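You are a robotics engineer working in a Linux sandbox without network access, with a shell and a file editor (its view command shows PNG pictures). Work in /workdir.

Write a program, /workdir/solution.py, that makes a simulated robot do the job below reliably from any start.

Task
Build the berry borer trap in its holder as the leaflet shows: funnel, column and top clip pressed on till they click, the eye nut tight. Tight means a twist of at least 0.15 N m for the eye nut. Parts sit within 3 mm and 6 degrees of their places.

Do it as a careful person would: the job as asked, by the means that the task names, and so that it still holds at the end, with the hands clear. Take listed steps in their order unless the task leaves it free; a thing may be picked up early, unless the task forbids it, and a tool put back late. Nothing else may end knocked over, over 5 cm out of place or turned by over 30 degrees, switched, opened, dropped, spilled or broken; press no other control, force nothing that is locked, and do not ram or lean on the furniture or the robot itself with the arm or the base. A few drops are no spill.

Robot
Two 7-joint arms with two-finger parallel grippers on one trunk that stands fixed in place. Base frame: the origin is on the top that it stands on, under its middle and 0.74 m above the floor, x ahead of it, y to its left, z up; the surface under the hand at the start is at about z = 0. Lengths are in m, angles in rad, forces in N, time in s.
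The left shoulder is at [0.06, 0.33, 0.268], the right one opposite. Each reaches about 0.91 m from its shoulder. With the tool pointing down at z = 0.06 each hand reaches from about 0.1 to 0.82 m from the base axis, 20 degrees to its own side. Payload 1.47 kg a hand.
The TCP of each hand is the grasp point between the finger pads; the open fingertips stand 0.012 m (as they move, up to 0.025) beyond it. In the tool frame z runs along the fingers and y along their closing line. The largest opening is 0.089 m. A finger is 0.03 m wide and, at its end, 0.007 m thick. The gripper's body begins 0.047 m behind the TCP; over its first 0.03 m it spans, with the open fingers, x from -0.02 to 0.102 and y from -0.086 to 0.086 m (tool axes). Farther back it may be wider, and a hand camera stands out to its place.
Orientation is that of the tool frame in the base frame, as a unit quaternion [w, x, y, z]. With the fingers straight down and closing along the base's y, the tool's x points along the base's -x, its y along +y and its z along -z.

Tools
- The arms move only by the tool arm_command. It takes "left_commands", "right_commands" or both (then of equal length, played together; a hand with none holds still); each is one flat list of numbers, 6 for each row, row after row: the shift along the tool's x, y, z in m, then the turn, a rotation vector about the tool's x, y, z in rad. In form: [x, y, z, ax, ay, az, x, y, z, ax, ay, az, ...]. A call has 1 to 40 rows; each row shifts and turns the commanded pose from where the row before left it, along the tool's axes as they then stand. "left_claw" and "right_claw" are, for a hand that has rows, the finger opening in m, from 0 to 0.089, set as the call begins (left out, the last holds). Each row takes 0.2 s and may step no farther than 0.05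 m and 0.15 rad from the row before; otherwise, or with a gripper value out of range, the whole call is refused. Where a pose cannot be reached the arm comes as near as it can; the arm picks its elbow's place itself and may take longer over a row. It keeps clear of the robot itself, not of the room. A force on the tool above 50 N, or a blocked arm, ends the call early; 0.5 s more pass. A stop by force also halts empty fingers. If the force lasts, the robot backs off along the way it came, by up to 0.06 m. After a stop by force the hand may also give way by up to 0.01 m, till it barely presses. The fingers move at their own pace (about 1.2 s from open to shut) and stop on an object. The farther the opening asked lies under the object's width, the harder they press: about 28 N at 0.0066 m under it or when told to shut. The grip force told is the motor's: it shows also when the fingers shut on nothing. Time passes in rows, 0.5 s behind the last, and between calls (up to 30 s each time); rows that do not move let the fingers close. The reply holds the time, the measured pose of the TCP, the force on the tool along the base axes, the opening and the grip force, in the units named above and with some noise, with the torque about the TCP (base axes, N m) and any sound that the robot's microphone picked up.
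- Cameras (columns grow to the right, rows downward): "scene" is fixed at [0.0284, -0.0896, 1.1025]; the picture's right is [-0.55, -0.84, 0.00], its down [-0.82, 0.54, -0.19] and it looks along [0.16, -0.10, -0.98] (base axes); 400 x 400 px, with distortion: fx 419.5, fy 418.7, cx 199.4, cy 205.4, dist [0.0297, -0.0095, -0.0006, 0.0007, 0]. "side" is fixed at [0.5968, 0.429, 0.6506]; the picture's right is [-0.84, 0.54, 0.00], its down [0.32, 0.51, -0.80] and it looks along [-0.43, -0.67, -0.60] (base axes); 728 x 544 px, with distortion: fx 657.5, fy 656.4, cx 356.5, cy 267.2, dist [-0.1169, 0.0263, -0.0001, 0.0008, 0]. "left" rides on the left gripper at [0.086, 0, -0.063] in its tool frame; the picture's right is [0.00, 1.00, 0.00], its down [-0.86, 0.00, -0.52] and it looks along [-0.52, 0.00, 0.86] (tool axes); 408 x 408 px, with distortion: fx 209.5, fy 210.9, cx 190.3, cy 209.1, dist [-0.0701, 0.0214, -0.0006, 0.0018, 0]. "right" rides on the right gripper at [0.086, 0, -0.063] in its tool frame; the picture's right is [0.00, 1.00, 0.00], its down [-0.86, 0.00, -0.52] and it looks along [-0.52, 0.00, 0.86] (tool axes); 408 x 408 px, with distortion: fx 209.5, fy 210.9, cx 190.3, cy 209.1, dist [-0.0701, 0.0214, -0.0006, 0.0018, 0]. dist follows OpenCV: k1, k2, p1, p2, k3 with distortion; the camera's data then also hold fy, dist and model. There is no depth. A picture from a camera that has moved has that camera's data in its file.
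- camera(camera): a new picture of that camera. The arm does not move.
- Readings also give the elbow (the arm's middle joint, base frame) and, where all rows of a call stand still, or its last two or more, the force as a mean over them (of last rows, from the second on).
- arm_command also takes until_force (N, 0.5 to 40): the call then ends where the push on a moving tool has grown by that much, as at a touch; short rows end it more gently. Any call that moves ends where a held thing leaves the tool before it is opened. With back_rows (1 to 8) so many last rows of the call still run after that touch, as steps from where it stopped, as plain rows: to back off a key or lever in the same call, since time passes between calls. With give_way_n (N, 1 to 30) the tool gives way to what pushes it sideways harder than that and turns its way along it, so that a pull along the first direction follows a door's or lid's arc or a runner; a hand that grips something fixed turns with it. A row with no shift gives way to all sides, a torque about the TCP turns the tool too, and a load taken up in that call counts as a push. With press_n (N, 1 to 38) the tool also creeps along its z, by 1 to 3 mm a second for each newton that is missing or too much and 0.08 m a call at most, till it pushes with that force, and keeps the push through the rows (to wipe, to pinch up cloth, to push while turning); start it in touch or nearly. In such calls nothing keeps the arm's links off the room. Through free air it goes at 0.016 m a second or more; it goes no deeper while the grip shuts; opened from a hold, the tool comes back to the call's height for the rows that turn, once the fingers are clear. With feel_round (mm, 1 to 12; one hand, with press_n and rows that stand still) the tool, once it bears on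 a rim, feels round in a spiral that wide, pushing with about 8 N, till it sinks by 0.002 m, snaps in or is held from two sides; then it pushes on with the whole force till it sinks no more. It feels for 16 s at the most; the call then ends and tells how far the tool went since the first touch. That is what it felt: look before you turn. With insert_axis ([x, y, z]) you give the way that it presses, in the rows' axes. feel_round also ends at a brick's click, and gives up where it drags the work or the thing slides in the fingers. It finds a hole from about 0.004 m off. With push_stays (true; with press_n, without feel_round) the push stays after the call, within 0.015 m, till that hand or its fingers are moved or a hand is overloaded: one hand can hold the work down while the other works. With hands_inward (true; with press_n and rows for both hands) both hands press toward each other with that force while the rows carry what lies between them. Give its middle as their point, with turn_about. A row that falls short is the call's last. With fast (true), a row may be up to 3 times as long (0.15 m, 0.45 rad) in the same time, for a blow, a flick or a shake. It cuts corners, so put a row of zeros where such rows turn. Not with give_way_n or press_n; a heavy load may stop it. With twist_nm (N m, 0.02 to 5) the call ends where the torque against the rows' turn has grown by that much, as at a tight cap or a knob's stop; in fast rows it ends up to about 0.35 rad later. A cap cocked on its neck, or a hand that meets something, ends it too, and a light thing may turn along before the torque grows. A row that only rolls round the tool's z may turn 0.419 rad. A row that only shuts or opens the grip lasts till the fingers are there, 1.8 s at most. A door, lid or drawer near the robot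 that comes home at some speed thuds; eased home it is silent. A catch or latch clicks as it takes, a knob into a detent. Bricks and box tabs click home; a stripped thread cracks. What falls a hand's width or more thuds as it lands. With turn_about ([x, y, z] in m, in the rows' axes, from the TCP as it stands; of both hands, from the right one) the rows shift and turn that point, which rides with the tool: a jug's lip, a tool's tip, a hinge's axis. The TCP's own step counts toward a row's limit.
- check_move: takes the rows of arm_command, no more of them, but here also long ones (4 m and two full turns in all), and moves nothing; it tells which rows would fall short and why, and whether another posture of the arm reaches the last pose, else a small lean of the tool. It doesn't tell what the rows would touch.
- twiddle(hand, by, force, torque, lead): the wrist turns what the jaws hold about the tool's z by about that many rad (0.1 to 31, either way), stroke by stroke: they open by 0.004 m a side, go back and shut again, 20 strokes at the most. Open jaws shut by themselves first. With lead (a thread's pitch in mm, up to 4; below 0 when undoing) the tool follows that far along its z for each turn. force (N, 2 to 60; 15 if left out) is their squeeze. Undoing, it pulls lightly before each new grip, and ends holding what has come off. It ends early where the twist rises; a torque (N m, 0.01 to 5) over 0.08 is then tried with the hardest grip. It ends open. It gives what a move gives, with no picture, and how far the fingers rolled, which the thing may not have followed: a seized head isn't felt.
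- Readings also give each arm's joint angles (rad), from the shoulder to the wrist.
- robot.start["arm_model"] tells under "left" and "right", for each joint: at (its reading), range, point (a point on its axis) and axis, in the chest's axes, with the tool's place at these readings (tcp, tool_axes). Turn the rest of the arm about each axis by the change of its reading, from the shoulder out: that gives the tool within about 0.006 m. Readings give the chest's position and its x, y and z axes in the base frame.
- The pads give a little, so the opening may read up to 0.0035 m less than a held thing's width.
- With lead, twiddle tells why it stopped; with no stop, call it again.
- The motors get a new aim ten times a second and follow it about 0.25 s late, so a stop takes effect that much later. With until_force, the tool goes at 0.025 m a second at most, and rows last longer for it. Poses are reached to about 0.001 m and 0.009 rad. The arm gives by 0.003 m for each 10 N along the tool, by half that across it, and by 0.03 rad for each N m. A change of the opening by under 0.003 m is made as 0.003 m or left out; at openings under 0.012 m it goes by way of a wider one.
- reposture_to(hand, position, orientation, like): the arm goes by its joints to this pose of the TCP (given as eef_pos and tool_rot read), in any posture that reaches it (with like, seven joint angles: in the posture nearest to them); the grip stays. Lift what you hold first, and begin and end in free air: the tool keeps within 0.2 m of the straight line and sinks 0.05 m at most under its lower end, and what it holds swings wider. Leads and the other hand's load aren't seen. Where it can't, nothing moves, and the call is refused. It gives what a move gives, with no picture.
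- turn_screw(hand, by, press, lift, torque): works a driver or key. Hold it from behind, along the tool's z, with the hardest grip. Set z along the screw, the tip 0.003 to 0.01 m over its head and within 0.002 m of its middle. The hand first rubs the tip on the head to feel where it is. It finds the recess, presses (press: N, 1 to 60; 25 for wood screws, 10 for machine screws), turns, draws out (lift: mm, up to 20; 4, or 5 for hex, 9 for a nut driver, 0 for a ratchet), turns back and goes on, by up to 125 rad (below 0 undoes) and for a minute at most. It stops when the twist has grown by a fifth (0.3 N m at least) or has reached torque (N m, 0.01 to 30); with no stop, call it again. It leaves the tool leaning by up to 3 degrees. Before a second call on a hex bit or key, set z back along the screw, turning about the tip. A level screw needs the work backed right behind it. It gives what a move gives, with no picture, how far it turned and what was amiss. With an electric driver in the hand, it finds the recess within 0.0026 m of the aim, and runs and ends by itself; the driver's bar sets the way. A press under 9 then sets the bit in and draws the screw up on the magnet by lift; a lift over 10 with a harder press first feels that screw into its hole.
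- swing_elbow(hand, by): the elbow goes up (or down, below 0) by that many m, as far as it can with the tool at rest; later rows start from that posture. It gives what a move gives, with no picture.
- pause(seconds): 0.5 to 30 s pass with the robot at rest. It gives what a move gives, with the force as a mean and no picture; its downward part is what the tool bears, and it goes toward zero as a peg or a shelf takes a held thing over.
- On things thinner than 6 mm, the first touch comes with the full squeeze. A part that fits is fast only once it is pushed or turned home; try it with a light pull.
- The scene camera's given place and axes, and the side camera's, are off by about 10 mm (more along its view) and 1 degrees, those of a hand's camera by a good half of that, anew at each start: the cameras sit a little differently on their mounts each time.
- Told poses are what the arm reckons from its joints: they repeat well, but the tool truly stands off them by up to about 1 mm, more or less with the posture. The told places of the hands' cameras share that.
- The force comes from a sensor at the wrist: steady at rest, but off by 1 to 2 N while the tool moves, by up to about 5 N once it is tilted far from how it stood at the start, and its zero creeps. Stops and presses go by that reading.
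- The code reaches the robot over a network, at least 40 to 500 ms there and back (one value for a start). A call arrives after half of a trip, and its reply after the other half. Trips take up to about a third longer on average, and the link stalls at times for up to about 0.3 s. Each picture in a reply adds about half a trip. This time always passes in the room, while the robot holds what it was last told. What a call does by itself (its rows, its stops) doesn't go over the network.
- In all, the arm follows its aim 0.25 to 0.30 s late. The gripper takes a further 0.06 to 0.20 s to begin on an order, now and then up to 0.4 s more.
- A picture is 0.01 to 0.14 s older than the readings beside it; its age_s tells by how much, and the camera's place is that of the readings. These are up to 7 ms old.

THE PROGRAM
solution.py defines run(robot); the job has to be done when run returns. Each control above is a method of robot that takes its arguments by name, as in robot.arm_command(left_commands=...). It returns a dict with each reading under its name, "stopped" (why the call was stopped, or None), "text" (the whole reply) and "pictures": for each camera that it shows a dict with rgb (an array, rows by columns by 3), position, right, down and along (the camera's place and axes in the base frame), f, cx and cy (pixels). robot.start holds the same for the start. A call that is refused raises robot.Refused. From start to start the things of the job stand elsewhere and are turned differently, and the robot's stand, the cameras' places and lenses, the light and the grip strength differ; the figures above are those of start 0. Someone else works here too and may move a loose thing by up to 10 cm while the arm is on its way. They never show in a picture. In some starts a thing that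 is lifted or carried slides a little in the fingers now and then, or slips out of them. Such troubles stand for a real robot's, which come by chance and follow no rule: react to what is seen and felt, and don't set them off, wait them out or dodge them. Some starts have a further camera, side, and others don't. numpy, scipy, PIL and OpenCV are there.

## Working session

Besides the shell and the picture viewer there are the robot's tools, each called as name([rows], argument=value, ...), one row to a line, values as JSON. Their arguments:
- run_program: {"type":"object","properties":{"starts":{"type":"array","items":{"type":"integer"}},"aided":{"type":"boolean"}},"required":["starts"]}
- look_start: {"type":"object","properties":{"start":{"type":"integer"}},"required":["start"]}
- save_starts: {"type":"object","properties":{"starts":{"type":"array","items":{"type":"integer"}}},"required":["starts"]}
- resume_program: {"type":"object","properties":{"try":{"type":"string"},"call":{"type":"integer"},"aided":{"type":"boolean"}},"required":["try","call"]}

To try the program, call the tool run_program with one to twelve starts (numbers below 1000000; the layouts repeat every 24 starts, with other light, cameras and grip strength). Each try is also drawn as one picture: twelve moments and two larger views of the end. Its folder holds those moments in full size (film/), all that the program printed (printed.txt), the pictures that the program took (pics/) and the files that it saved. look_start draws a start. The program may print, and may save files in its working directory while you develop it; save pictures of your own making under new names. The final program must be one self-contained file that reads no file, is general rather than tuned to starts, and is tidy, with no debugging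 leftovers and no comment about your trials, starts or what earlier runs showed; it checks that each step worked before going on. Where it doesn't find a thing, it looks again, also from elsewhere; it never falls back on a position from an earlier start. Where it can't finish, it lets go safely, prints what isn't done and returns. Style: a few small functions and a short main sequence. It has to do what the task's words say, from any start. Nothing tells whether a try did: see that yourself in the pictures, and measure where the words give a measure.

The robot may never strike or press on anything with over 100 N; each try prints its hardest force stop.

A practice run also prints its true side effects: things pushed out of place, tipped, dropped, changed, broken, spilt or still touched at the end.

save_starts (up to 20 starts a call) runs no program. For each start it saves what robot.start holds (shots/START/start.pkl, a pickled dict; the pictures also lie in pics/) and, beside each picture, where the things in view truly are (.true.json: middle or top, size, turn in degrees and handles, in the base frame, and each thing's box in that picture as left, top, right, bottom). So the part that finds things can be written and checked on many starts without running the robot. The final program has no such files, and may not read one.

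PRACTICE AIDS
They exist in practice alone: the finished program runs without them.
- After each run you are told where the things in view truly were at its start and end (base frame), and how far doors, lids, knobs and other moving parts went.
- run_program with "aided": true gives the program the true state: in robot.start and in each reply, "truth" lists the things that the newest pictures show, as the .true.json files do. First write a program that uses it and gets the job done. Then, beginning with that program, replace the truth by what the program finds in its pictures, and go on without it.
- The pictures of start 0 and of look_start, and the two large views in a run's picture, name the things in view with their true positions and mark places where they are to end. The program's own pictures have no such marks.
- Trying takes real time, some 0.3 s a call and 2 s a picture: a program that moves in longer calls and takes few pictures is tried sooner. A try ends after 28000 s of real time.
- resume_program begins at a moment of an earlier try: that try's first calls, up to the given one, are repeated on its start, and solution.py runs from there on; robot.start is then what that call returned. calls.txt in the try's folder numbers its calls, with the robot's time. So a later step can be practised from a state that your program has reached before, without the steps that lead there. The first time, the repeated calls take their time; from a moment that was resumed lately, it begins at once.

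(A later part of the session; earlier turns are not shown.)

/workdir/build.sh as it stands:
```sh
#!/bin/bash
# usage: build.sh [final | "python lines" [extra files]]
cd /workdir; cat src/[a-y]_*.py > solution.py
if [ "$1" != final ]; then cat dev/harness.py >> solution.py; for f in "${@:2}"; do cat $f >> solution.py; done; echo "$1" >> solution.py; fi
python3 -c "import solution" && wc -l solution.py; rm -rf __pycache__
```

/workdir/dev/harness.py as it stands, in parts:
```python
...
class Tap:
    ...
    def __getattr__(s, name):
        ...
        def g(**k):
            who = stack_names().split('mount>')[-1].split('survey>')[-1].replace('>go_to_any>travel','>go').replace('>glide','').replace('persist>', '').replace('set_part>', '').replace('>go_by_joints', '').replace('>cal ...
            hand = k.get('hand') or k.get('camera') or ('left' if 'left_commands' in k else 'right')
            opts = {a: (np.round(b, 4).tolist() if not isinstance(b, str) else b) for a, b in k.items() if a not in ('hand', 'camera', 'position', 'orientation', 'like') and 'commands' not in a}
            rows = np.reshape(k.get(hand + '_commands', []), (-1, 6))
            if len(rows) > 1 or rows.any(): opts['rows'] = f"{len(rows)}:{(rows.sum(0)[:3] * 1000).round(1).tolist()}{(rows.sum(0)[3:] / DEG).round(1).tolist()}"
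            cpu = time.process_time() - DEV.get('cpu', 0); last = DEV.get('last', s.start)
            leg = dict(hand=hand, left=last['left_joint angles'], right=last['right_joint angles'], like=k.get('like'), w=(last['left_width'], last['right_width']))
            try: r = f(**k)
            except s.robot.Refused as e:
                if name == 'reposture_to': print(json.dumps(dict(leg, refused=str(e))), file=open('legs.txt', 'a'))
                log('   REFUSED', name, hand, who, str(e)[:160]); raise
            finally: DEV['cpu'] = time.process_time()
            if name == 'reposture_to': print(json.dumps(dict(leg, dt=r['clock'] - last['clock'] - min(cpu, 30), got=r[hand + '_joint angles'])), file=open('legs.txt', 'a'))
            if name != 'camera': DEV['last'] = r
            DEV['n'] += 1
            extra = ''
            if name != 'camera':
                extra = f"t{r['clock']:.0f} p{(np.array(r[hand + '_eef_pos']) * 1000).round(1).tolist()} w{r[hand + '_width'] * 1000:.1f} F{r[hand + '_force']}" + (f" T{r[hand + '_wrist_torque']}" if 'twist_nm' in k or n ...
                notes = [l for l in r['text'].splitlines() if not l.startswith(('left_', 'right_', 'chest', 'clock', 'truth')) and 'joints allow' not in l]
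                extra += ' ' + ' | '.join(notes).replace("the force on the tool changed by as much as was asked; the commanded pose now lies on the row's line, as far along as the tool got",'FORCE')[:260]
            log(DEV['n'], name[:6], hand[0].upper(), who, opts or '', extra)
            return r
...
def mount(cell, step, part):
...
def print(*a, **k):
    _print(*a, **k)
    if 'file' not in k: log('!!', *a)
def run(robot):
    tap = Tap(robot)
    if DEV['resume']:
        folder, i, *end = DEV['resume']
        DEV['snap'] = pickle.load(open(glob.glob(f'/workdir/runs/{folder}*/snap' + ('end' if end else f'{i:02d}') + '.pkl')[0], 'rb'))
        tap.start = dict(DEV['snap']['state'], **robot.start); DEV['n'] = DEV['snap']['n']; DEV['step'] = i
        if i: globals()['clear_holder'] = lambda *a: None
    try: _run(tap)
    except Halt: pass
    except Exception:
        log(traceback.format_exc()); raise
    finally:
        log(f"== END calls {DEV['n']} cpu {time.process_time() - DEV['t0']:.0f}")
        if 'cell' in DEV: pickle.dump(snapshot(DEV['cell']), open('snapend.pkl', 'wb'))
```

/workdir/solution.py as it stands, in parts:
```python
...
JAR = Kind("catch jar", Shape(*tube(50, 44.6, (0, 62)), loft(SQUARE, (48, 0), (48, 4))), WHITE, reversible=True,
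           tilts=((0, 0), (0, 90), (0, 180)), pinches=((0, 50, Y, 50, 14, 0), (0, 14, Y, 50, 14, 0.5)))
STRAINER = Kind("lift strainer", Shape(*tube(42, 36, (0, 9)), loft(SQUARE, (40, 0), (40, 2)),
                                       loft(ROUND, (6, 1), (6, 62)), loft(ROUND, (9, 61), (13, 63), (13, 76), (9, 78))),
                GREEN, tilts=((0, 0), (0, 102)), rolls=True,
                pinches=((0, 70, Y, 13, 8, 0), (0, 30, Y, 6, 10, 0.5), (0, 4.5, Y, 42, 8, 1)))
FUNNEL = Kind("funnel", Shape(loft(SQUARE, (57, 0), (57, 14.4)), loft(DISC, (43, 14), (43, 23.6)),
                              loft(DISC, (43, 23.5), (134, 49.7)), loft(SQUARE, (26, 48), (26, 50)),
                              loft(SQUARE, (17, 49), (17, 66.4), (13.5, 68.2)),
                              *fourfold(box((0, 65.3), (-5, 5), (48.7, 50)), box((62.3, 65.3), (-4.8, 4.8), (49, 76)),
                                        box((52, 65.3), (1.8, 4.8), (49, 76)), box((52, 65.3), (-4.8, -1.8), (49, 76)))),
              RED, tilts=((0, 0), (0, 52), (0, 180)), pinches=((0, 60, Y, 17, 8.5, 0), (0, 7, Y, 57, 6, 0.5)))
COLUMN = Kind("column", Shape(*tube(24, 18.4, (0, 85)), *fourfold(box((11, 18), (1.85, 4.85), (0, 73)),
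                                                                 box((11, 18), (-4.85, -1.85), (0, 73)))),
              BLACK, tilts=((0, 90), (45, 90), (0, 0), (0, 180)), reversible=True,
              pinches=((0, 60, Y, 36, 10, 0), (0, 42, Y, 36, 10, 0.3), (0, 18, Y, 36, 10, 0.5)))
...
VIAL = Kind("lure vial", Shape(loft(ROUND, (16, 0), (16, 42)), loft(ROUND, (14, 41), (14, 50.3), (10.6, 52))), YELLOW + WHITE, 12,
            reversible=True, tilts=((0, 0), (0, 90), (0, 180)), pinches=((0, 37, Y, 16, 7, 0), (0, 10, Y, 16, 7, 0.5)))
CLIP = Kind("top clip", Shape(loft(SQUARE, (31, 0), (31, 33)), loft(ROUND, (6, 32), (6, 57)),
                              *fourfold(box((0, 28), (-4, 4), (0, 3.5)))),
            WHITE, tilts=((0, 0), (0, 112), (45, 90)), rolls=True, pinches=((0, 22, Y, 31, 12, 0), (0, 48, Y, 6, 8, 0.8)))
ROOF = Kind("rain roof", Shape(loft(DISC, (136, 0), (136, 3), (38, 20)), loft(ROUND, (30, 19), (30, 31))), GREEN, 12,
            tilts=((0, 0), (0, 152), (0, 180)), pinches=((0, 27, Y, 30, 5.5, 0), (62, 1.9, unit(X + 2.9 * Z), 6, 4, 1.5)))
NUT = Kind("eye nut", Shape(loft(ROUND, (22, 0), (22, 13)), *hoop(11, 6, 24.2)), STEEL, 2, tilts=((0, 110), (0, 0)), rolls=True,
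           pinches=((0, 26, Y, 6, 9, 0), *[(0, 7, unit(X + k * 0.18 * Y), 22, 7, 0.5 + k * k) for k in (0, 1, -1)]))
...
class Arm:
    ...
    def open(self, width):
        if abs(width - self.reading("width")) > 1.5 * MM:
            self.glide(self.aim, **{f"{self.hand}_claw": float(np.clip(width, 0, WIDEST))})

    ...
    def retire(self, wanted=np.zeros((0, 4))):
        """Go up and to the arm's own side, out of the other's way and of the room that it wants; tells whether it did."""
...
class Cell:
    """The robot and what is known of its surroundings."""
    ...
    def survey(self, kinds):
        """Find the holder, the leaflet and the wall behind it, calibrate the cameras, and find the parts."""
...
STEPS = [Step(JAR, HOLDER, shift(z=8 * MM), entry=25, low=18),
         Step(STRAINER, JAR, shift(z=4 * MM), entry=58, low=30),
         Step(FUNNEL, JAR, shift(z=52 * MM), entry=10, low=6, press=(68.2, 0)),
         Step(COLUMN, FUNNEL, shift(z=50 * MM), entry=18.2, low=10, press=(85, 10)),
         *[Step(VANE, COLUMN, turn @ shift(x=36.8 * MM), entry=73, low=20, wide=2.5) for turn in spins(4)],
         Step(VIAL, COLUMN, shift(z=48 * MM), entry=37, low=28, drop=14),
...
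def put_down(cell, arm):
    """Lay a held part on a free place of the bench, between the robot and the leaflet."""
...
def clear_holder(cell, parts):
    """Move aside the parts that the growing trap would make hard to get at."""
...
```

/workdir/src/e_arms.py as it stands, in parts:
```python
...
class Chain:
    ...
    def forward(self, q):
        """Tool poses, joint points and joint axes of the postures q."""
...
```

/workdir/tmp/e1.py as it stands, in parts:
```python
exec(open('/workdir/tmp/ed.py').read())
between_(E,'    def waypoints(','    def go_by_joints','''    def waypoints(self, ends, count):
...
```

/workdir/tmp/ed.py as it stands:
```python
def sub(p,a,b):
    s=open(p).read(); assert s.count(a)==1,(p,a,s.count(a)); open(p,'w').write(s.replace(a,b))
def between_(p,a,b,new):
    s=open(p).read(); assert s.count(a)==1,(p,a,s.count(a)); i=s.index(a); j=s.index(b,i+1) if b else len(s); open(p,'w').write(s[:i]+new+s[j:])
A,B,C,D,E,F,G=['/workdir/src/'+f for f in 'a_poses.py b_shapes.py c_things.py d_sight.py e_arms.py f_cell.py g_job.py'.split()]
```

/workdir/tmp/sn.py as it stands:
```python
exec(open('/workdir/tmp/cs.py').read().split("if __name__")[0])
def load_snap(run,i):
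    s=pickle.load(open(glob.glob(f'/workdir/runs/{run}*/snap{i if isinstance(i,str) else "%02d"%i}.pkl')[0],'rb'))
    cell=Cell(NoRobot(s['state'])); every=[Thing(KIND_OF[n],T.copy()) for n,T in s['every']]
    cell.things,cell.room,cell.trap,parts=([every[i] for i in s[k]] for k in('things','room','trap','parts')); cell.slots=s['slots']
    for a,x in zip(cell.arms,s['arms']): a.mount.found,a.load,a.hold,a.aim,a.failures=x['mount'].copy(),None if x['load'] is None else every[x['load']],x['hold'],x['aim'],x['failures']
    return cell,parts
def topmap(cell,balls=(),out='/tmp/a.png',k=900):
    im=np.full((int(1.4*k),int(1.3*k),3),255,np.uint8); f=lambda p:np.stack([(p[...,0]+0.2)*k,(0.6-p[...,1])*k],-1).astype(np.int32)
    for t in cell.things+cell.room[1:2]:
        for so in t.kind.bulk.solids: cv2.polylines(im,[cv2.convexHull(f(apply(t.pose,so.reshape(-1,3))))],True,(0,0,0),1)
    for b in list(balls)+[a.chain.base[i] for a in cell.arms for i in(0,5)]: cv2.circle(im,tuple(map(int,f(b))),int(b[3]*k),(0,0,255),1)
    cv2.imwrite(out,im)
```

```bash
cd /workdir; grep -l "crack" runs/*/trace.txt; for f in runs/031*/trace.txt; do echo $(grep "twist_nm" $f | awk '{n++; if (match($0,/stopped in row [0-9]+/)) printf "%d:%s ", n, substr($0,RSTART+15,RLENGTH-15)}'); done
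```

```text
8:32 9:8
9:3 10:4
9:3 10:4
8:32 9:3
9:3 10:4
8:32 9:4
9:4 10:4
8:32 9:4
8:32 9:5
8:31 9:4
9:4 10:4
```

```bash
cd /workdir && python3 - <<'E'
exec(open('/workdir/tmp/ed.py').read())
between_(G,"def run(robot):",None,'''def stand_clear(cell):
    """Lay down whatever is still held, and take the hands away from the work."""
    for arm in cell.arms:
        try:
            if arm.load:
                put_down(cell, arm)
            arm.retire()
        except Trouble as trouble:
            print(trouble)


def run(robot):
    cell = Cell(robot)
    try:
        found = cell.survey([FUNNEL, ROOF, JAR, COLUMN, CLIP, STRAINER, VIAL, NUT])
        parts = sorted(found, key=lambda part: [step.kind for step in STEPS].index(part.kind))
        clear_holder(cell, parts)
        for step, part in zip(STEPS, parts):
            mount(cell, step, part)
    except Trouble as trouble:
        left = [step.kind.name for step in STEPS[len(cell.trap[1:]):]]
        print(f"Stopped: {trouble}. Not done: {', '.join(left)}.")
    stand_clear(cell)
''')
E
sed -i "s/.replace('>go_by_joints', '')/.replace('>go_by_joints', '').replace('>run_joints', '').replace('>_dev_steer', '')/" dev/harness.py
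./build.sh ""; python3 -m pyflakes solution.py 2>&1 | head
```

```text
1873 solution.py
python3.13: No module named pyflakes
```

run_program(starts=[129,130,131,133,134,135,136,137,138,139,140,141])

```text
start 129: the program ran to its end; ended at 906 s after 434 calls; force stops 0; side effects: none; picture: runs/034_start129/film.png
truly, at the start (base frame, m): catch jar middle [0.16, -0.209, 0.031], turned 161.0 degrees; lift strainer middle [0.324, 0.231, 0.039], turned 172.0 degrees; trap vane middle [0.272, -0.409, 0.04], turned -89.0 degrees; trap vane middle [0.308, -0.408, 0.04], turned -89.0 degrees; trap vane middle [0.344, -0.407, 0.04], turned -89.0 degrees; trap vane middle [0.38, -0.407, 0.04], turned -89.0 degrees; lure vial middle [0.427, -0.49, 0.026], turned -141.0 degrees; rain roof middle [0.384, -0.645, 0.016], turned -171.0 degrees; trap funnel middle [0.208, 0.04, 0.038], turned -82.0 degrees; slotted column middle [0.407, -0.282, 0.018], turned 77.0 degrees; top clip middle [0.339, -0.015, 0.029], turned -35.0 degrees; eye nut middle [0.153, -0.096, 0.008], turned -79.0 degrees; leaflet middle [0.606, -0.247, 0.133], turned -96.0 degrees; basket middle [0.244, -1.034, 0.018], turned -89.0 degrees
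truly, at the end (base frame, m): catch jar middle [0.279, -0.194, 0.039], turned 180.0 degrees; lift strainer middle [0.28, -0.193, 0.051], turned 90.0 degrees; trap vane middle [0.317, -0.193, 0.146], turned 180.0 degrees; trap vane middle [0.279, -0.156, 0.146], turned -90.0 degrees; trap vane middle [0.242, -0.193, 0.146], turned 0.0 degrees; trap vane middle [0.279, -0.231, 0.146], turned -90.0 degrees; lure vial middle [0.28, -0.193, 0.184], turned -102.0 degrees; rain roof middle [0.279, -0.194, 0.219], turned -50.0 degrees; trap funnel middle [0.279, -0.194, 0.098], turned -90.0 degrees; slotted column middle [0.279, -0.194, 0.153], turned 90.0 degrees; top clip middle [0.279, -0.194, 0.214], turned 0.0 degrees; eye nut middle [0.279, -0.194, 0.253], turned 124.0 degrees; leaflet middle [0.606, -0.247, 0.133], turned -96.0 degrees
the top clip is not where it was

start 130: the program ran to its end; ended at 924 s after 478 calls; force stops 0; side effects: none; picture: runs/034_start130/film.png
truly, at the start (base frame, m): catch jar middle [0.227, -0.034, 0.031], turned 130.0 degrees; lift strainer middle [0.25, -0.311, 0.039], turned 85.0 degrees; trap vane middle [0.243, -0.395, 0.04], turned -89.0 degrees; trap vane middle [0.279, -0.394, 0.04], turned -89.0 degrees; trap vane middle [0.315, -0.393, 0.04], turned -89.0 degrees; trap vane middle [0.351, -0.392, 0.04], turned -89.0 degrees; rain roof middle [0.473, -0.501, 0.016], turned -82.0 degrees; trap funnel middle [0.243, 0.094, 0.038], turned 87.0 degrees; slotted column middle [0.371, -0.222, 0.018], turned -179.0 degrees; top clip middle [0.129, -0.076, 0.029], turned 109.0 degrees; eye nut middle [0.028, 0.077, 0.008], turned 0.0 degrees; leaflet middle [0.544, -0.179, 0.133], turned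 -84.0 degrees
truly, at the end (base frame, m): catch jar middle [0.249, -0.179, 0.039], turned 180.0 degrees; lift strainer middle [0.249, -0.18, 0.051], turned 90.0 degrees; trap vane middle [0.249, -0.142, 0.146], turned -90.0 degrees; trap vane middle [0.286, -0.179, 0.146], turned 180.0 degrees; trap vane middle [0.249, -0.217, 0.146], turned -90.0 degrees; trap vane middle [0.212, -0.179, 0.146], turned -1.0 degrees; rain roof middle [0.249, -0.178, 0.219], turned 14.0 degrees; trap funnel middle [0.249, -0.179, 0.098], turned 90.0 degrees; slotted column middle [0.249, -0.179, 0.153], turned -90.0 degrees; top clip middle [0.249, -0.179, 0.214], turned 90.0 degrees; eye nut middle [0.249, -0.179, 0.253], turned -12.0 degrees
the vane is not where it was

start 131: the program ran to its end; ended at 840 s after 425 calls; force stops 0; side effects: none; picture: runs/034_start131/film.png
truly, at the start (base frame, m): catch jar middle [0.442, -0.101, 0.031], turned -88.0 degrees; lift strainer middle [0.169, -0.273, 0.039], turned -102.0 degrees; trap vane middle [0.341, -0.378, 0.04], turned -84.0 degrees; trap vane middle [0.377, -0.374, 0.04], turned -84.0 degrees; trap vane middle [0.413, -0.37, 0.04], turned -84.0 degrees; trap vane middle [0.449, -0.366, 0.04], turned -84.0 degrees; lure vial middle [0.207, -0.209, 0.026], turned -48.0 degrees; rain roof middle [0.42, -0.542, 0.016], turned -112.0 degrees; trap funnel middle [0.325, 0.1, 0.038], turned -110.0 degrees; slotted column middle [0.465, -0.001, 0.018], turned 91.0 degrees; top clip middle [0.124, -0.121, 0.029], turned -113.0 degrees; eye nut middle [0.415, 0.283, 0.008], turned -11.0 degrees; leaflet middle [0.667, -0.193, 0.133], turned -72.0 degrees
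truly, at the end (base frame, m): catch jar middle [0.329, -0.163, 0.039], turned -85.0 degrees; lift strainer middle [0.328, -0.164, 0.051], turned -85.0 degrees; trap vane middle [0.366, -0.16, 0.146], turned 4.0 degrees; trap vane middle [0.325, -0.126, 0.146], turned -85.0 degrees; trap vane middle [0.292, -0.166, 0.146], turned 4.0 degrees; trap vane middle [0.332, -0.2, 0.146], turned -86.0 degrees; lure vial middle [0.33, -0.163, 0.184], turned -29.0 degrees; rain roof middle [0.328, -0.163, 0.219], turned -56.0 degrees; trap funnel middle [0.329, -0.163, 0.098], turned -175.0 degrees; slotted column middle [0.329, -0.163, 0.153], turned 95.0 degrees; top clip middle [0.329, -0.163, 0.214], turned -85.0 degrees; eye nut middle [0.329, -0.163, 0.253], turned -35.0 degrees
the left hand got no hold of the lure vial
the left hand got no hold of the lure vial

start 133: the program ran to its end; ended at 795 s after 409 calls; force stops 0; side effects: none; picture: runs/034_start133/film.png
truly, at the start (base frame, m): catch jar middle [0.356, -0.125, 0.031], turned -83.0 degrees; lift strainer middle [0.377, 0.156, 0.039], turned -170.0 degrees; trap vane middle [0.238, -0.235, 0.04], turned -94.0 degrees; trap vane middle [0.274, -0.238, 0.04], turned -94.0 degrees; trap vane middle [0.31, -0.24, 0.04], turned -94.0 degrees; trap vane middle [0.346, -0.243, 0.04], turned -94.0 degrees; lure vial middle [0.371, -0.032, 0.026], turned -67.0 degrees; rain roof middle [0.357, -0.426, 0.016], turned 176.0 degrees; trap funnel middle [0.161, 0.107, 0.038], turned 62.0 degrees; slotted column middle [0.359, 0.048, 0.018], turned 108.0 degrees; top clip middle [0.059, -0.159, 0.029], turned 135.0 degrees; eye nut middle [0.344, 0.254, 0.008], turned 133.0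 degrees; leaflet middle [0.572, 0.09, 0.133], turned -85.0 degrees
truly, at the end (base frame, m): catch jar middle [0.264, -0.022, 0.039], turned -95.0 degrees; lift strainer middle [0.264, -0.022, 0.051], turned 174.0 degrees; trap vane middle [0.268, 0.015, 0.146], turned -95.0 degrees; trap vane middle [0.228, -0.018, 0.146], turned -6.0 degrees; trap vane middle [0.261, -0.059, 0.146], turned -95.0 degrees; trap vane middle [0.301, -0.026, 0.146], turned -5.0 degrees; lure vial middle [0.264, -0.022, 0.184], turned -101.0 degrees; rain roof middle [0.265, -0.022, 0.219], turned -112.0 degrees; trap funnel middle [0.264, -0.022, 0.098], turned 84.0 degrees; slotted column middle [0.264, -0.022, 0.153], turned -6.0 degrees; top clip middle [0.264, -0.022, 0.214], turned 174.0 degrees; eye nut middle [0.264, -0.022, 0.253], turned 56.0 degrees
the column could not be passed to the other hand

start 134: the program ran to its end; ended at 901 s after 526 calls; force stops 0; side effects: none; picture: runs/034_start134/film.png
truly, at the start (base frame, m): catch jar middle [0.428, -0.114, 0.031], turned 58.0 degrees; lift strainer middle [0.197, 0.153, 0.039], turned -118.0 degrees; trap vane middle [0.273, -0.444, 0.04], turned -86.0 degrees; trap vane middle [0.309, -0.441, 0.04], turned -86.0 degrees; trap vane middle [0.344, -0.439, 0.04], turned -86.0 degrees; trap vane middle [0.38, -0.436, 0.04], turned -86.0 degrees; lure vial middle [0.087, -0.188, 0.026], turned -90.0 degrees; rain roof middle [0.535, -0.538, 0.016], turned -100.0 degrees; trap funnel middle [0.277, -0.083, 0.038], turned 171.0 degrees; slotted column middle [0.362, -0.271, 0.018], turned -149.0 degrees; top clip middle [0.428, -0.357, 0.029], turned -66.0 degrees; eye nut middle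 [0.124, -0.054, 0.008], turned -86.0 degrees; leaflet middle [0.606, -0.188, 0.133], turned -89.0 degrees
truly, at the end (base frame, m): catch jar middle [0.269, -0.229, 0.039], turned 2.0 degrees; lift strainer middle [0.268, -0.228, 0.051], turned 2.0 degrees; trap vane middle [0.267, -0.191, 0.146], turned 93.0 degrees; trap vane middle [0.232, -0.23, 0.146], turned 3.0 degrees; trap vane middle [0.27, -0.265, 0.146], turned 93.0 degrees; trap vane middle [0.306, -0.227, 0.146], turned 3.0 degrees; lure vial middle [0.269, -0.228, 0.184], turned -61.0 degrees; rain roof middle [0.268, -0.229, 0.219], turned -20.0 degrees; trap funnel middle [0.269, -0.229, 0.098], turned 93.0 degrees; slotted column middle [0.269, -0.229, 0.153], turned 3.0 degrees; top clip middle [0.269, -0.229, 0.214], turned 93.0 degrees; eye nut middle [0.269, -0.229, 0.253], turned 47.0 degrees
the top clip catches 10 mm above its seat

start 135: the program ran to its end; ended at 940 s after 453 calls; force stops 0; side effects: none; picture: runs/034_start135/film.png
truly, at the start (base frame, m): catch jar middle [0.332, -0.027, 0.031], turned -110.0 degrees; lift strainer middle [0.196, 0.026, 0.039], turned 171.0 degrees; trap vane middle [0.256, -0.404, 0.04], turned -90.0 degrees; trap vane middle [0.292, -0.404, 0.04], turned -90.0 degrees; trap vane middle [0.328, -0.404, 0.04], turned -90.0 degrees; trap vane middle [0.364, -0.404, 0.04], turned -90.0 degrees; lure vial middle [0.388, -0.24, 0.026], turned -129.0 degrees; rain roof middle [0.259, -0.554, 0.016], turned -10.0 degrees; trap funnel middle [0.34, 0.127, 0.038], turned -92.0 degrees; slotted column middle [0.404, -0.508, 0.018], turned -162.0 degrees; top clip middle [0.124, -0.094, 0.029], turned -157.0 degrees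; eye nut middle [0.229, -0.047, 0.008], turned 156.0 degrees; leaflet middle [0.588, -0.158, 0.133], turned -84.0 degrees
truly, at the end (base frame, m): catch jar middle [0.268, -0.189, 0.039], turned -92.0 degrees; lift strainer middle [0.269, -0.19, 0.051], turned 179.0 degrees; trap vane middle [0.267, -0.226, 0.146], turned 88.0 degrees; trap vane middle [0.231, -0.188, 0.146], turned -2.0 degrees; trap vane middle [0.269, -0.152, 0.146], turned -92.0 degrees; trap vane middle [0.306, -0.19, 0.146], turned -1.0 degrees; lure vial middle [0.268, -0.188, 0.184], turned -150.0 degrees; rain roof middle [0.269, -0.189, 0.219], turned 101.0 degrees; trap funnel middle [0.268, -0.189, 0.098], turned -92.0 degrees; slotted column middle [0.268, -0.189, 0.153], turned 88.0 degrees; top clip middle [0.268, -0.189, 0.214], turned 178.0 degrees; eye nut middle [0.268, -0.189, 0.253], turned 46.0 degrees
the left hand did not get there (out of reach)
the vane is not where it was

start 136: the program ran to its end; ended at 866 s after 468 calls; force stops 1, the hardest at 77 N; side effects: none; picture: runs/034_start136/film.png
truly, at the start (base frame, m): catch jar middle [0.339, -0.053, 0.031], turned 170.0 degrees; lift strainer middle [0.39, -0.21, 0.039], turned 120.0 degrees; trap vane middle [0.289, -0.444, 0.04], turned -87.0 degrees; trap vane middle [0.325, -0.442, 0.04], turned -87.0 degrees; trap vane middle [0.361, -0.441, 0.04], turned -87.0 degrees; trap vane middle [0.397, -0.439, 0.04], turned -87.0 degrees; lure vial middle [0.379, -0.139, 0.026], turned -85.0 degrees; rain roof middle [0.272, -0.656, 0.016], turned -37.0 degrees; trap funnel middle [0.137, 0.046, 0.038], turned 6.0 degrees; slotted column middle [0.152, -0.236, 0.018],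 turned -49.0 degrees; top clip middle [0.233, -0.086, 0.029], turned 115.0 degrees; eye nut middle [0.298, 0.075, 0.008], turned -37.0 degrees; leaflet middle [0.599, -0.229, 0.133], turned -78.0 degrees
truly, at the end (base frame, m): catch jar middle [0.292, -0.228, 0.039], turned -177.0 degrees; lift strainer middle [0.278, -0.224, 0.058], turned 91.0 degrees; trap vane middle [0.289, -0.444, 0.04], turned -87.0 degrees; trap vane middle [0.325, -0.442, 0.04], turned -87.0 degrees; trap vane middle [0.361, -0.441, 0.04], turned -87.0 degrees; trap vane middle [0.397, -0.439, 0.04], turned -87.0 degrees; lure vial middle [0.379, -0.139, 0.026], turned -85.0 degrees; rain roof middle [0.272, -0.656, 0.016], turned -37.0 degrees; trap funnel middle [0.244, -0.21, 0.084], turned 10.0 degrees; slotted column middle [0.423, 0.092, 0.017], turned -83.0 degrees; top clip middle [0.233, -0.086, 0.029], turned 115.0 degrees; eye nut middle [0.298, 0.075, 0.008], turned -37.0 degrees
the left arm was stopped on its way (stopped (left hand): the force on the tool passed its limit at 77 N (the readings are from after the stop); the commanded pose is now the measured one)
the column could not be brought over its seat
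the column is not where it was
the column was moved into the open
the column was moved into the open
the column was moved into the open
the column was moved into the open
the column was moved into the open
the column was moved into the open
the column was moved into the open
Stopped: the column could not be handled. Not done: column, vane, vane, vane, vane, lure vial, top clip, rain roof, eye nut.

start 137: the program ran to its end; ended at 813 s after 418 calls; force stops 0; side effects: none; picture: runs/034_start137/film.png
truly, at the start (base frame, m): catch jar middle [0.376, 0.128, 0.031], turned -146.0 degrees; lift strainer middle [0.326, -0.05, 0.039], turned -96.0 degrees; trap vane middle [0.243, -0.387, 0.04], turned -93.0 degrees; trap vane middle [0.279, -0.389, 0.04], turned -93.0 degrees; trap vane middle [0.315, -0.39, 0.04], turned -93.0 degrees; trap vane middle [0.351, -0.392, 0.04], turned -93.0 degrees; lure vial middle [0.193, -0.087, 0.026], turned -66.0 degrees; rain roof middle [0.111, -0.501, 0.016], turned 23.0 degrees; trap funnel middle [0.135, 0.122, 0.038], turned -97.0 degrees; slotted column middle [0.328, -0.28, 0.018], turned 116.0 degrees; top clip middle [0.251, -0.002, 0.029], turned 163.0 degrees; eye nut middle [0.353, 0.211, 0.008], turned 96.0 degrees; leaflet middle [0.57, -0.098, 0.133], turned -83.0 degrees
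truly, at the end (base frame, m): catch jar middle [0.264, -0.173, 0.039], turned 176.0 degrees; lift strainer middle [0.264, -0.174, 0.051], turned -94.0 degrees; trap vane middle [0.302, -0.175, 0.146], turned 176.0 degrees; trap vane middle [0.267, -0.136, 0.146], turned -94.0 degrees; trap vane middle [0.228, -0.17, 0.146], turned -4.0 degrees; trap vane middle [0.262, -0.21, 0.146], turned 86.0 degrees; lure vial middle [0.265, -0.173, 0.184], turned -72.0 degrees; rain roof middle [0.265, -0.173, 0.219], turned 139.0 degrees; trap funnel middle [0.264, -0.173, 0.098], turned -94.0 degrees; slotted column middle [0.264, -0.173, 0.153], turned 86.0 degrees; top clip middle [0.264, -0.173, 0.214], turned 176.0 degrees; eye nut middle [0.264, -0.173, 0.253], turned -167.0 degrees

start 138: the program ran to its end; ended at 958 s after 440 calls; force stops 0; side effects: none; picture: runs/034_start138/film.png
truly, at the start (base frame, m): catch jar middle [0.134, -0.077, 0.031], turned 42.0 degrees; lift strainer middle [0.297, 0.131, 0.039], turned -10.0 degrees; trap vane middle [0.27, -0.287, 0.04], turned -88.0 degrees; trap vane middle [0.306, -0.286, 0.04], turned -88.0 degrees; trap vane middle [0.342, -0.285, 0.04], turned -88.0 degrees; trap vane middle [0.378, -0.284, 0.04], turned -88.0 degrees; lure vial middle [0.374, -0.073, 0.026], turned -30.0 degrees; rain roof middle [0.219, -0.431, 0.016], turned -114.0 degrees; trap funnel middle [0.074, 0.149, 0.038], turned 10.0 degrees; slotted column middle [0.511, -0.269, 0.018], turned 115.0 degrees; top clip middle [0.242, -0.179, 0.029], turned -163.0 degrees; eye nut middle [0.318, 0.022, 0.008], turned 70.0 degrees; leaflet middle [0.569, 0.046, 0.133], turned -93.0 degrees
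truly, at the end (base frame, m): catch jar middle [0.275, -0.071, 0.039], turned 90.0 degrees; lift strainer middle [0.276, -0.071, 0.051], turned 0.0 degrees; trap vane middle [0.239, -0.071, 0.146], turned 0.0 degrees; trap vane middle [0.276, -0.108, 0.146], turned -90.0 degrees; trap vane middle [0.312, -0.071, 0.146], turned 0.0 degrees; trap vane middle [0.275, -0.034, 0.146], turned -90.0 degrees; lure vial middle [0.275, -0.071, 0.184], turned -78.0 degrees; rain roof middle [0.276, -0.072, 0.219], turned 74.0 degrees; trap funnel middle [0.275, -0.071, 0.098], turned -90.0 degrees; slotted column middle [0.275, -0.071, 0.153], turned 90.0 degrees; top clip middle [0.275, -0.071, 0.214], turned -180.0 degrees; eye nut middle [0.275, -0.071, 0.253], turned 61.0 degrees

start 139: the program ran to its end; ended at 843 s after 420 calls; force stops 0; side effects: none; picture: runs/034_start139/film.png
truly, at the start (base frame, m): catch jar middle [0.423, -0.217, 0.031], turned -54.0 degrees; lift strainer middle [0.141, -0.089, 0.039], turned -77.0 degrees; trap vane middle [0.496, -0.304, 0.04], turned -39.0 degrees; trap vane middle [0.518, -0.275, 0.04], turned -39.0 degrees; trap vane middle [0.541, -0.247, 0.04], turned -39.0 degrees; trap vane middle [0.564, -0.219, 0.04], turned -39.0 degrees; lure vial middle [0.57, -0.159, 0.026], turned 142.0 degrees; rain roof middle [0.433, -0.41, 0.016], turned 28.0 degrees; trap funnel middle [0.07, 0.126, 0.038], turned 125.0 degrees; slotted column middle [0.472, -0.116, 0.018], turned 20.0 degrees; top clip middle [0.691, -0.337, 0.029], turned -160.0 degrees; eye nut middle [0.356, -0.047, 0.008], turned -60.0 degrees; leaflet middle [0.524, 0.063, 0.133], turned -40.0 degrees
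truly, at the end (base frame, m): catch jar middle [0.335, -0.16, 0.039], turned -41.0 degrees; lift strainer middle [0.335, -0.161, 0.051], turned -40.0 degrees; trap vane middle [0.359, -0.132, 0.146], turned 50.0 degrees; trap vane middle [0.307, -0.137, 0.146], turned -40.0 degrees; trap vane middle [0.311, -0.189, 0.146], turned 50.0 degrees; trap vane middle [0.363, -0.184, 0.146], turned -41.0 degrees; lure vial middle [0.335, -0.16, 0.184], turned 140.0 degrees; rain roof middle [0.335, -0.161, 0.219], turned 57.0 degrees; trap funnel middle [0.335, -0.16, 0.098], turned 140.0 degrees; slotted column middle [0.335, -0.16, 0.153], turned 140.0 degrees; top clip middle [0.335, -0.16, 0.214], turned -130.0 degrees; eye nut middle [0.335, -0.16, 0.253], turned 158.0 degrees; leaflet middle [0.524, 0.063, 0.133], turned -40.0 degrees

start 140: the program ran to its end; ended at 842 s after 426 calls; force stops 0; side effects: none; picture: runs/034_start140/film.png
truly, at the start (base frame, m): catch jar middle [0.202, -0.062, 0.031], turned 160.0 degrees; lift strainer middle [0.447, -0.28, 0.039], turned -103.0 degrees; trap vane middle [0.273, -0.467, 0.04], turned -92.0 degrees; trap vane middle [0.309, -0.469, 0.04], turned -92.0 degrees; trap vane middle [0.345, -0.47, 0.04], turned -92.0 degrees; trap vane middle [0.381, -0.471, 0.04], turned -92.0 degrees; lure vial middle [0.356, -0.251, 0.026], turned -158.0 degrees; rain roof middle [0.268, -0.636, 0.016], turned -87.0 degrees; trap funnel middle [0.324, 0.086, 0.038], turned -83.0 degrees; slotted column middle [0.422, -0.149, 0.018], turned 25.0 degrees; top clip middle [0.412, -0.355, 0.029], turned -22.0 degrees; eye nut middle [0.402, -0.066, 0.008], turned 70.0 degrees; leaflet middle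 [0.626, -0.335, 0.133], turned -86.0 degrees
truly, at the end (base frame, m): catch jar middle [0.291, -0.253, 0.039], turned 176.0 degrees; lift strainer middle [0.292, -0.253, 0.051], turned -95.0 degrees; trap vane middle [0.329, -0.255, 0.146], turned -3.0 degrees; trap vane middle [0.294, -0.215, 0.146], turned 87.0 degrees; trap vane middle [0.254, -0.251, 0.146], turned -4.0 degrees; trap vane middle [0.289, -0.29, 0.146], turned -94.0 degrees; lure vial middle [0.291, -0.253, 0.184], turned 98.0 degrees; rain roof middle [0.291, -0.252, 0.219], turned 76.0 degrees; trap funnel middle [0.291, -0.253, 0.098], turned -94.0 degrees; slotted column middle [0.291, -0.253, 0.153], turned 86.0 degrees; top clip middle [0.291, -0.253, 0.214], turned 86.0 degrees; eye nut middle [0.291, -0.253, 0.253], turned -15.0 degrees

start 141: the program ran to its end; ended at 63 s after 32 calls; force stops 2, the hardest at 101 N; side effects: none; picture: runs/034_start141/film.png
truly, at the start (base frame, m): catch jar middle [0.404, -0.216, 0.031], turned 92.0 degrees; lift strainer middle [0.215, -0.078, 0.039], turned 106.0 degrees; trap vane middle [0.71, -0.064, 0.04], turned -3.0 degrees; trap vane middle [0.712, -0.028, 0.04], turned -3.0 degrees; trap vane middle [0.714, 0.008, 0.04], turned -3.0 degrees; trap vane middle [0.716, 0.044, 0.04], turned -3.0 degrees; lure vial middle [0.38, -0.043, 0.026], turned 167.0 degrees; rain roof middle [0.868, -0.231, 0.016], turned -103.0 degrees; trap funnel middle [0.265, 0.169, 0.038], turned 79.0 degrees; slotted column middle [0.7, -0.186, 0.018], turned -20.0 degrees; top clip middle [0.42, -0.141, 0.029], turned -92.0 degrees; eye nut middle [0.049, -0.192, 0.008], turned 8.0 degrees; leaflet middle [0.624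, 0.211, 0.133], turned -11.0 degrees
truly, at the end (base frame, m): catch jar middle [0.404, -0.216, 0.031], turned 92.0 degrees; lift strainer middle [0.215, -0.078, 0.039], turned 106.0 degrees; trap vane middle [0.71, -0.064, 0.04], turned -3.0 degrees; trap vane middle [0.712, -0.028, 0.04], turned -3.0 degrees; trap vane middle [0.714, 0.008, 0.04], turned -3.0 degrees; trap vane middle [0.716, 0.044, 0.04], turned -3.0 degrees; lure vial middle [0.38, -0.043, 0.026], turned 167.0 degrees; rain roof middle [0.868, -0.231, 0.016], turned -103.0 degrees; trap funnel middle [0.265, 0.169, 0.038], turned 79.0 degrees; slotted column middle [0.7, -0.186, 0.018], turned -20.0 degrees; top clip middle [0.42, -0.141, 0.029], turned -92.0 degrees; leaflet middle [0.624, 0.211, 0.133], turned -11.0 degrees
Stopped: the left arm was stopped on its way (stopped (left hand): the force on the tool passed its limit at 100 N (the readings are from after the stop); the commanded pose is now the measured one). Not done: catch jar, lift strainer, funnel, column, vane, vane, vane, vane, lure vial, top clip, rain roof, eye nut.
the left arm was stopped on its way (stopped (left hand): the force on the tool passed its limit at 101 N (the readings are from after the stop); the commanded pose is now the measured one)
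```

```bash
cd /workdir && cut -c1-200 runs/034_start141/trace.txt | tail -18; tail -5 runs/034_start141/legs.txt | python3 -c "
import sys,json,numpy as np
for l in sys.stdin:
    d=json.loads(l); print(d['hand'],d[d['hand']],np.round(d['like'],2),d.get('got'))"; grep -B8 -A3 -m1 "stops so far" runs/034_start136/trace.txt | cut -c1-180
```

```text
19 repost L _dev_find>find>seek>look_round>look_at>go  t42 p[529.1, 154.0, 299.8] w88.8 F[0.0, 0.2, 0.1] 
20 camera L _dev_find>find>seek>look_round>look_at>look  
21 repost L _dev_find>find>seek>look_round>look_at>go  t45 p[647.4, 104.7, 300.6] w88.8 F[0.1, -0.1, 0.0] 
22 camera L _dev_find>find>seek>look_round>look_at>look  
23 repost L _dev_find>find>seek>look_round>look_at>go  t48 p[578.3, 104.5, 300.1] w88.8 F[0.1, -0.1, 0.0] 
24 camera L _dev_find>find>seek>look_round>look_at>look  
   CASE 1 SIGHT leaflet 0.36 at [617.0, 191.0, 134.0] lean 0 spots 1 cpu 0
25 repost R _dev_find>find>seek>look_round>look_at>go  t51 p[490.0, 29.5, 382.6] w88.8 F[0.0, -1.1, -0.1] 
26 camera R _dev_find>find>seek>look_round>look_at>look  
27 repost L _dev_find>find>seek>look_round>look_at>go_to_any>make_room>retire>go  t53 p[497.4, 394.1, 354.8] w88.8 F[2.0, -4.2, 0.0] stops so far: 1, the hardest at 100 N | stopped (left hand): the fo
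28 repost L _dev_find>find>seek>look_round>look_at>go_to_any>make_room>retire>go  t55 p[578.4, 105.1, 300.0] w88.8 F[0.1, -0.2, 0.0] stops so far: 1, the hardest at 100 N
!! Stopped: the left arm was stopped on its way (stopped (left hand): the force on the tool passed its limit at 100 N (the readings are from after the stop); the commanded pose is now the measured one
29 repost L run>run>stand_clear>retire>go  t57 p[497.7, 394.4, 354.3] w88.8 F[0.2, -3.5, -0.6] stops so far: 2, the hardest at 101 N | stopped (left hand): the force on the tool passed its limit at 10
30 repost L run>run>stand_clear>retire>go  t58 p[579.3, 105.6, 299.1] w88.8 F[-0.1, 0.1, -0.2] stops so far: 2, the hardest at 101 N
!! the left arm was stopped on its way (stopped (left hand): the force on the tool passed its limit at 101 N (the readings are from after the stop); the commanded pose is now the measured one)
31 repost R run>run>stand_clear>retire>go  t61 p[376.1, -294.6, 529.3] w88.8 F[0.2, -0.7, -0.2] stops so far: 2, the hardest at 101 N
32 repost R run>run>stand_clear>retire>go  t63 p[272.8, -541.8, 350.4] w88.8 F[-0.2, -0.3, 0.0] stops so far: 2, the hardest at 101 N
== END calls 32 cpu 6
left [-0.063, -0.127, -0.059, 1.819, -0.044, 1.443, -1.531] [ 0.42  0.31  0.03  1.44 -0.09  1.4  -1.5 ] [0.433, 0.312, 0.01, 1.436, -0.086, 1.403, -1.501]
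left [0.433, 0.312, 0.01, 1.436, -0.086, 1.403, -1.501] [-0.79 -0.6  -0.    2.23 -0.    1.51 -1.57] [-0.101, -0.127, -0.021, 1.82, -0.044, 1.442, -1.525]
left [-0.101, -0.127, -0.021, 1.82, -0.044, 1.442, -1.525] [ 0.43  0.31  0.01  1.44 -0.09  1.4  -1.5 ] [0.422, 0.319, 0.024, 1.426, -0.091, 1.41, -1.496]
right [0.656, -0.213, 0.049, 2.164, -0.173, 0.436, 1.367] [-0.3  -0.56  0.22  1.71  0.15  1.72  1.56] [-0.295, -0.565, 0.222, 1.717, 0.148, 1.716, 1.555]
right [-0.295, -0.565, 0.222, 1.717, 0.148, 1.716, 1.555] [-0.79 -0.6  -0.    2.23 -0.    1.51  1.57] [-0.78, -0.597, -0.002, 2.225, 0.0, 1.515, 1.573]
   REFUSED reposture_to left present>hand_over>go it found no way there; nothing moved
   REFUSED reposture_to left present>hand_over>go it found no way there; nothing moved
   REFUSED reposture_to left present>hand_over>go it found no way there; nothing moved
122 repost L present>hand_over>go  t230 p[138.2, -170.9, 182.5] w36.0 F[0.6, 1.2, -0.8] 
   REFUSED reposture_to left present>hand_over>go it found no way there; nothing moved
123 repost L present>hand_over>go  t232 p[209.5, -148.5, 182.3] w36.0 F[0.5, 0.8, -0.6] 
   REFUSED reposture_to left present>hand_over>go it found no way there; nothing moved
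   REFUSED reposture_to left present>hand_over>go it found no way there; nothing moved
124 repost L present>hand_over>go  t234 p[307.9, -197.5, 155.2] w33.5 F[3.3, 2.0, 2.9] stops so far: 1, the hardest at 77 N | stopped (left hand): the force on the tool passed its 
125 repost L present>hand_over>go  t236 p[209.1, -149.1, 182.5] w33.5 F[0.7, 0.8, -0.4] heard: pop | stops so far: 1, the hardest at 77 N
!! the left arm was stopped on its way (stopped (left hand): the force on the tool passed its limit at 77 N (the readings are from after the stop); the commanded pose is now the me
126 arm_co L back_off {'until_force': 10, 'rows': '12:[30.0, 0.2, -51.8][0.1, 0.0, 0.2]'} t238 p[209.5, -149.3, 242.9] w33.5 F[0.7, 0.8, -0.5] stops so far: 1, the hardest at 77 N
```

View /workdir/runs/034_start141/film.png

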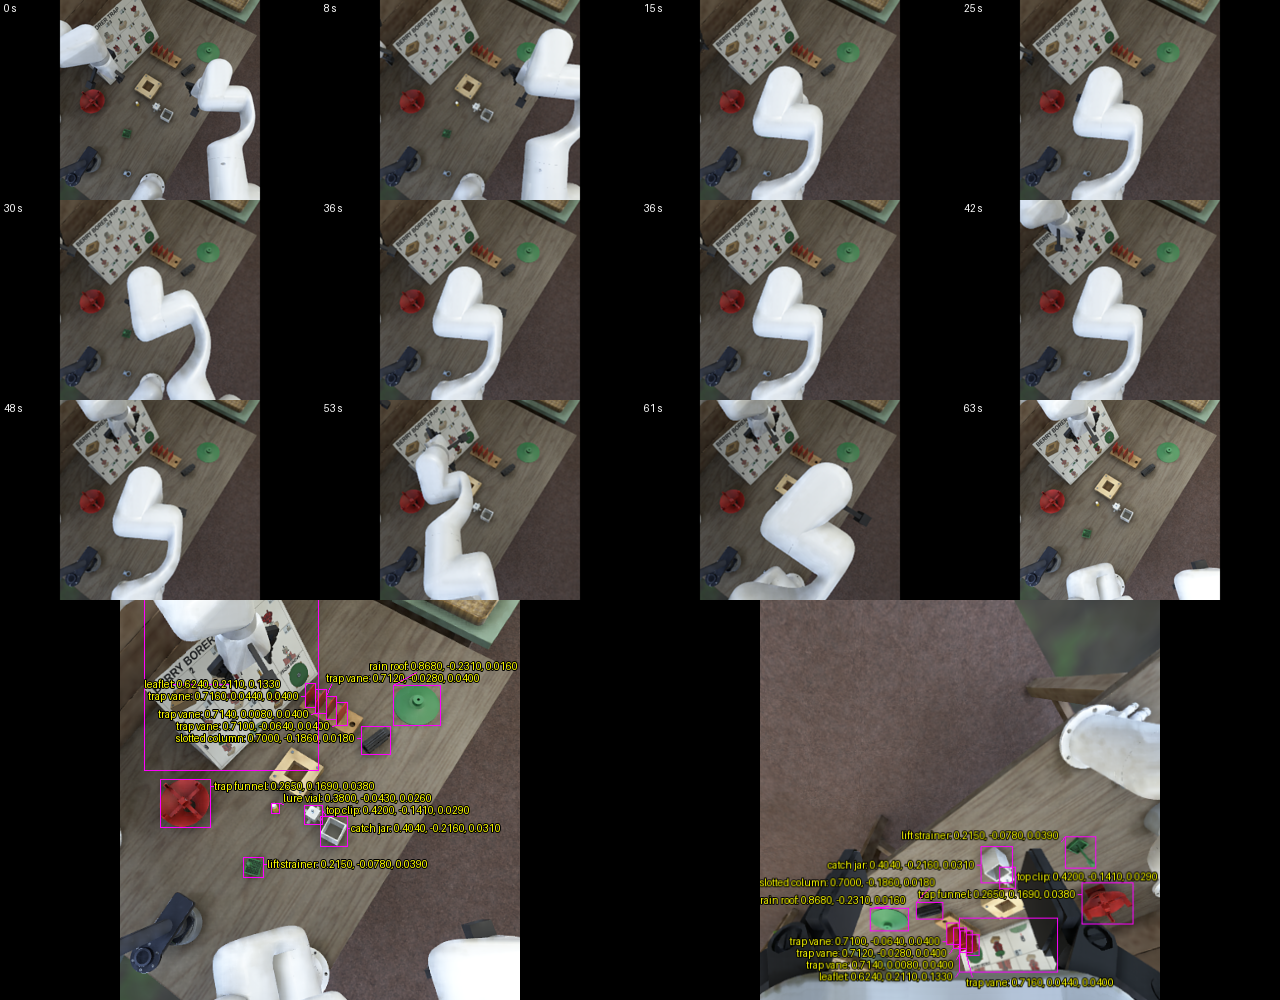

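```bash
cd /workdir && export OMP_NUM_THREADS=1 OPENBLAS_NUM_THREADS=1; grep -h "FOUND leaflet" runs/0{29,30,31,34}*/trace.txt | sed 's/.*best//' | tr '\n' ';'; echo; cat > tmp/r136.py <<'E'
exec(open('/workdir/tmp/sn.py').read())
cell,parts=load_snap('034_start136',3); L=cell.arms[0]
legs=[json.loads(l) for l in open('/workdir/runs/034_start136/legs.txt')]
fw=lambda q:L.chain.forward(np.array([q]))[0][0]
for i,d in enumerate(legs):
    if d['hand']=='left' and 'got' in d and np.linalg.norm(fw(d['got'])[:3,3]-[.3079,-.1975,.1552])<0.005: k=i
for d in legs[k-9:k+2]:
    print(d['hand'],d[d['hand']],np.round(d['like'],2),d.get('got'),fw(d['like'])[:3,3].round(3),fw(d['like'])[:3,2].round(2))
d=legs[k]; a,b,g=map(np.array,(d['left'],d['like'],d['got'])); print((g-a)/(b-a))
print(L.chain.forward(np.linspace(a,b,8))[0][:,:3,3]); print(d['right'])
E
python3 tmp/r136.py
```

```text
 0.57 of 1 new views 0; 0.61 of 1 new views 0; 0.48 of 1 new views 0; 0.41 of 1 new views 0; 0.46 of 1 new views 0; 0.39 of 1 new views 0; 0.51 of 1 new views 0; 0.54 of 1 new views 0; 0.50 of 1 new views 0; 0.61 of 1 new views 0; 0.53 of 1 new views 0; 0.35 of 1 new views 0; 0.44 of 1; 0.49 of 1; 0.48 of 1; 0.40 of 1; 0.49 of 1; 0.57 of 1; 0.51 of 1; 0.45 of 1; 0.45 of 1; 0.46 of 1; 0.56 of 1; 0.40 of 1; 0.42 of 1; 0.44 of 1; 0.33 of 1; 0.43 of 1; 0.47 of 1; 0.47 of 1; 0.40 of 1; 0.37 of 1; 0.38 of 1; 0.44 of 1; 0.57 of 1; 0.52 of 1; 0.35 of 1; 0.40 of 1; 0.48 of 1;
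right [-0.349, 0.12, 0.077, 1.845, 0.586, 1.953, -1.522] [-0.44 -0.6  -0.    2.23  0.    1.51 -1.57] [-0.443, -0.597, 0.005, 2.227, 0.003, 1.517, -1.574] [0.332 0.457 0.35 ] [ 0.  0. -1.]
left [1.354, 0.106, 0.117, 2.33, -0.881, 0.4, 1.388] [ 1.34 -0.    0.15  2.31 -0.69  0.49  1.2 ] None [ 0.13  -0.184  0.187] [ 0.33 -0.38 -0.87]
left [1.354, 0.106, 0.117, 2.33, -0.881, 0.4, 1.388] [ 1.36 -0.01  0.16  2.33 -0.7   0.5   1.24] None [ 0.118 -0.179  0.185] [ 0.33 -0.38 -0.87]
left [1.354, 0.106, 0.117, 2.33, -0.881, 0.4, 1.388] [ 0.85  0.17 -0.03  2.41 -0.32 -0.96 -0.61] None [ 0.409 -0.152  0.356] [ 0.47 -0.88 -0.07]
left [1.354, 0.106, 0.117, 2.33, -0.881, 0.4, 1.388] [ 1.33 -0.03  0.14  2.36 -0.7   0.46  1.2 ] [1.333, -0.031, 0.138, 2.363, -0.693, 0.464, 1.194] [ 0.138 -0.171  0.182] [ 0.33 -0.38 -0.87]
left [1.333, -0.031, 0.138, 2.363, -0.693, 0.464, 1.194] [ 0.72 -0.03 -0.01  2.62 -0.59 -0.55 -0.04] None [ 0.38  -0.089  0.252] [ 0.43 -0.76 -0.5 ]
left [1.333, -0.031, 0.138, 2.363, -0.693, 0.464, 1.194] [ 1.23 -0.06  0.05  2.43 -0.63  0.36  0.99] [1.239, -0.065, 0.049, 2.426, -0.628, 0.361, 0.984] [ 0.209 -0.149  0.182] [ 0.33 -0.38 -0.87]
left [1.239, -0.065, 0.049, 2.426, -0.628, 0.361, 0.984] [ 0.72  0.09 -0.    2.63  0.02 -0.76 -0.06] None [ 0.473 -0.03   0.255] [ 0.7  -0.61 -0.37]
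left [1.239, -0.065, 0.049, 2.426, -0.628, 0.361, 0.984] [ 0.72 -0.03 -0.01  2.62 -0.59 -0.55 -0.04] None [ 0.38  -0.089  0.252] [ 0.43 -0.76 -0.5 ]
left [1.239, -0.065, 0.049, 2.426, -0.628, 0.361, 0.984] [ 0.89  0.72  0.    1.92 -0.22 -1.01 -0.68] [1.874, 0.314, -0.705, 2.135, -0.696, 0.377, 1.161] [ 0.466 -0.257  0.248] [ 0.47 -0.88 -0.07]
left [1.874, 0.314, -0.705, 2.135, -0.696, 0.377, 1.161] [ 1.24 -0.06  0.05  2.43 -0.63  0.36  0.98] [1.375, -0.063, -0.087, 2.424, -0.651, 0.367, 0.997] [ 0.209 -0.149  0.183] [ 0.33 -0.38 -0.87]
[-1.8162  0.4806 15.5269  0.5719 -0.1662 -0.0117 -0.1062]
[[ 0.2094 -0.149   0.1827]
 [ 0.2253 -0.1937  0.1884]
 [ 0.2509 -0.2318  0.1974]
 [ 0.2854 -0.2611  0.2086]
 [ 0.327  -0.2794  0.2204]
 [ 0.3731 -0.2851  0.2316]
 [ 0.4206 -0.2776  0.241 ]
 [ 0.466  -0.2568  0.2475]]
[-0.443, -0.597, 0.005, 2.227, 0.002, 1.517, -1.574]
```

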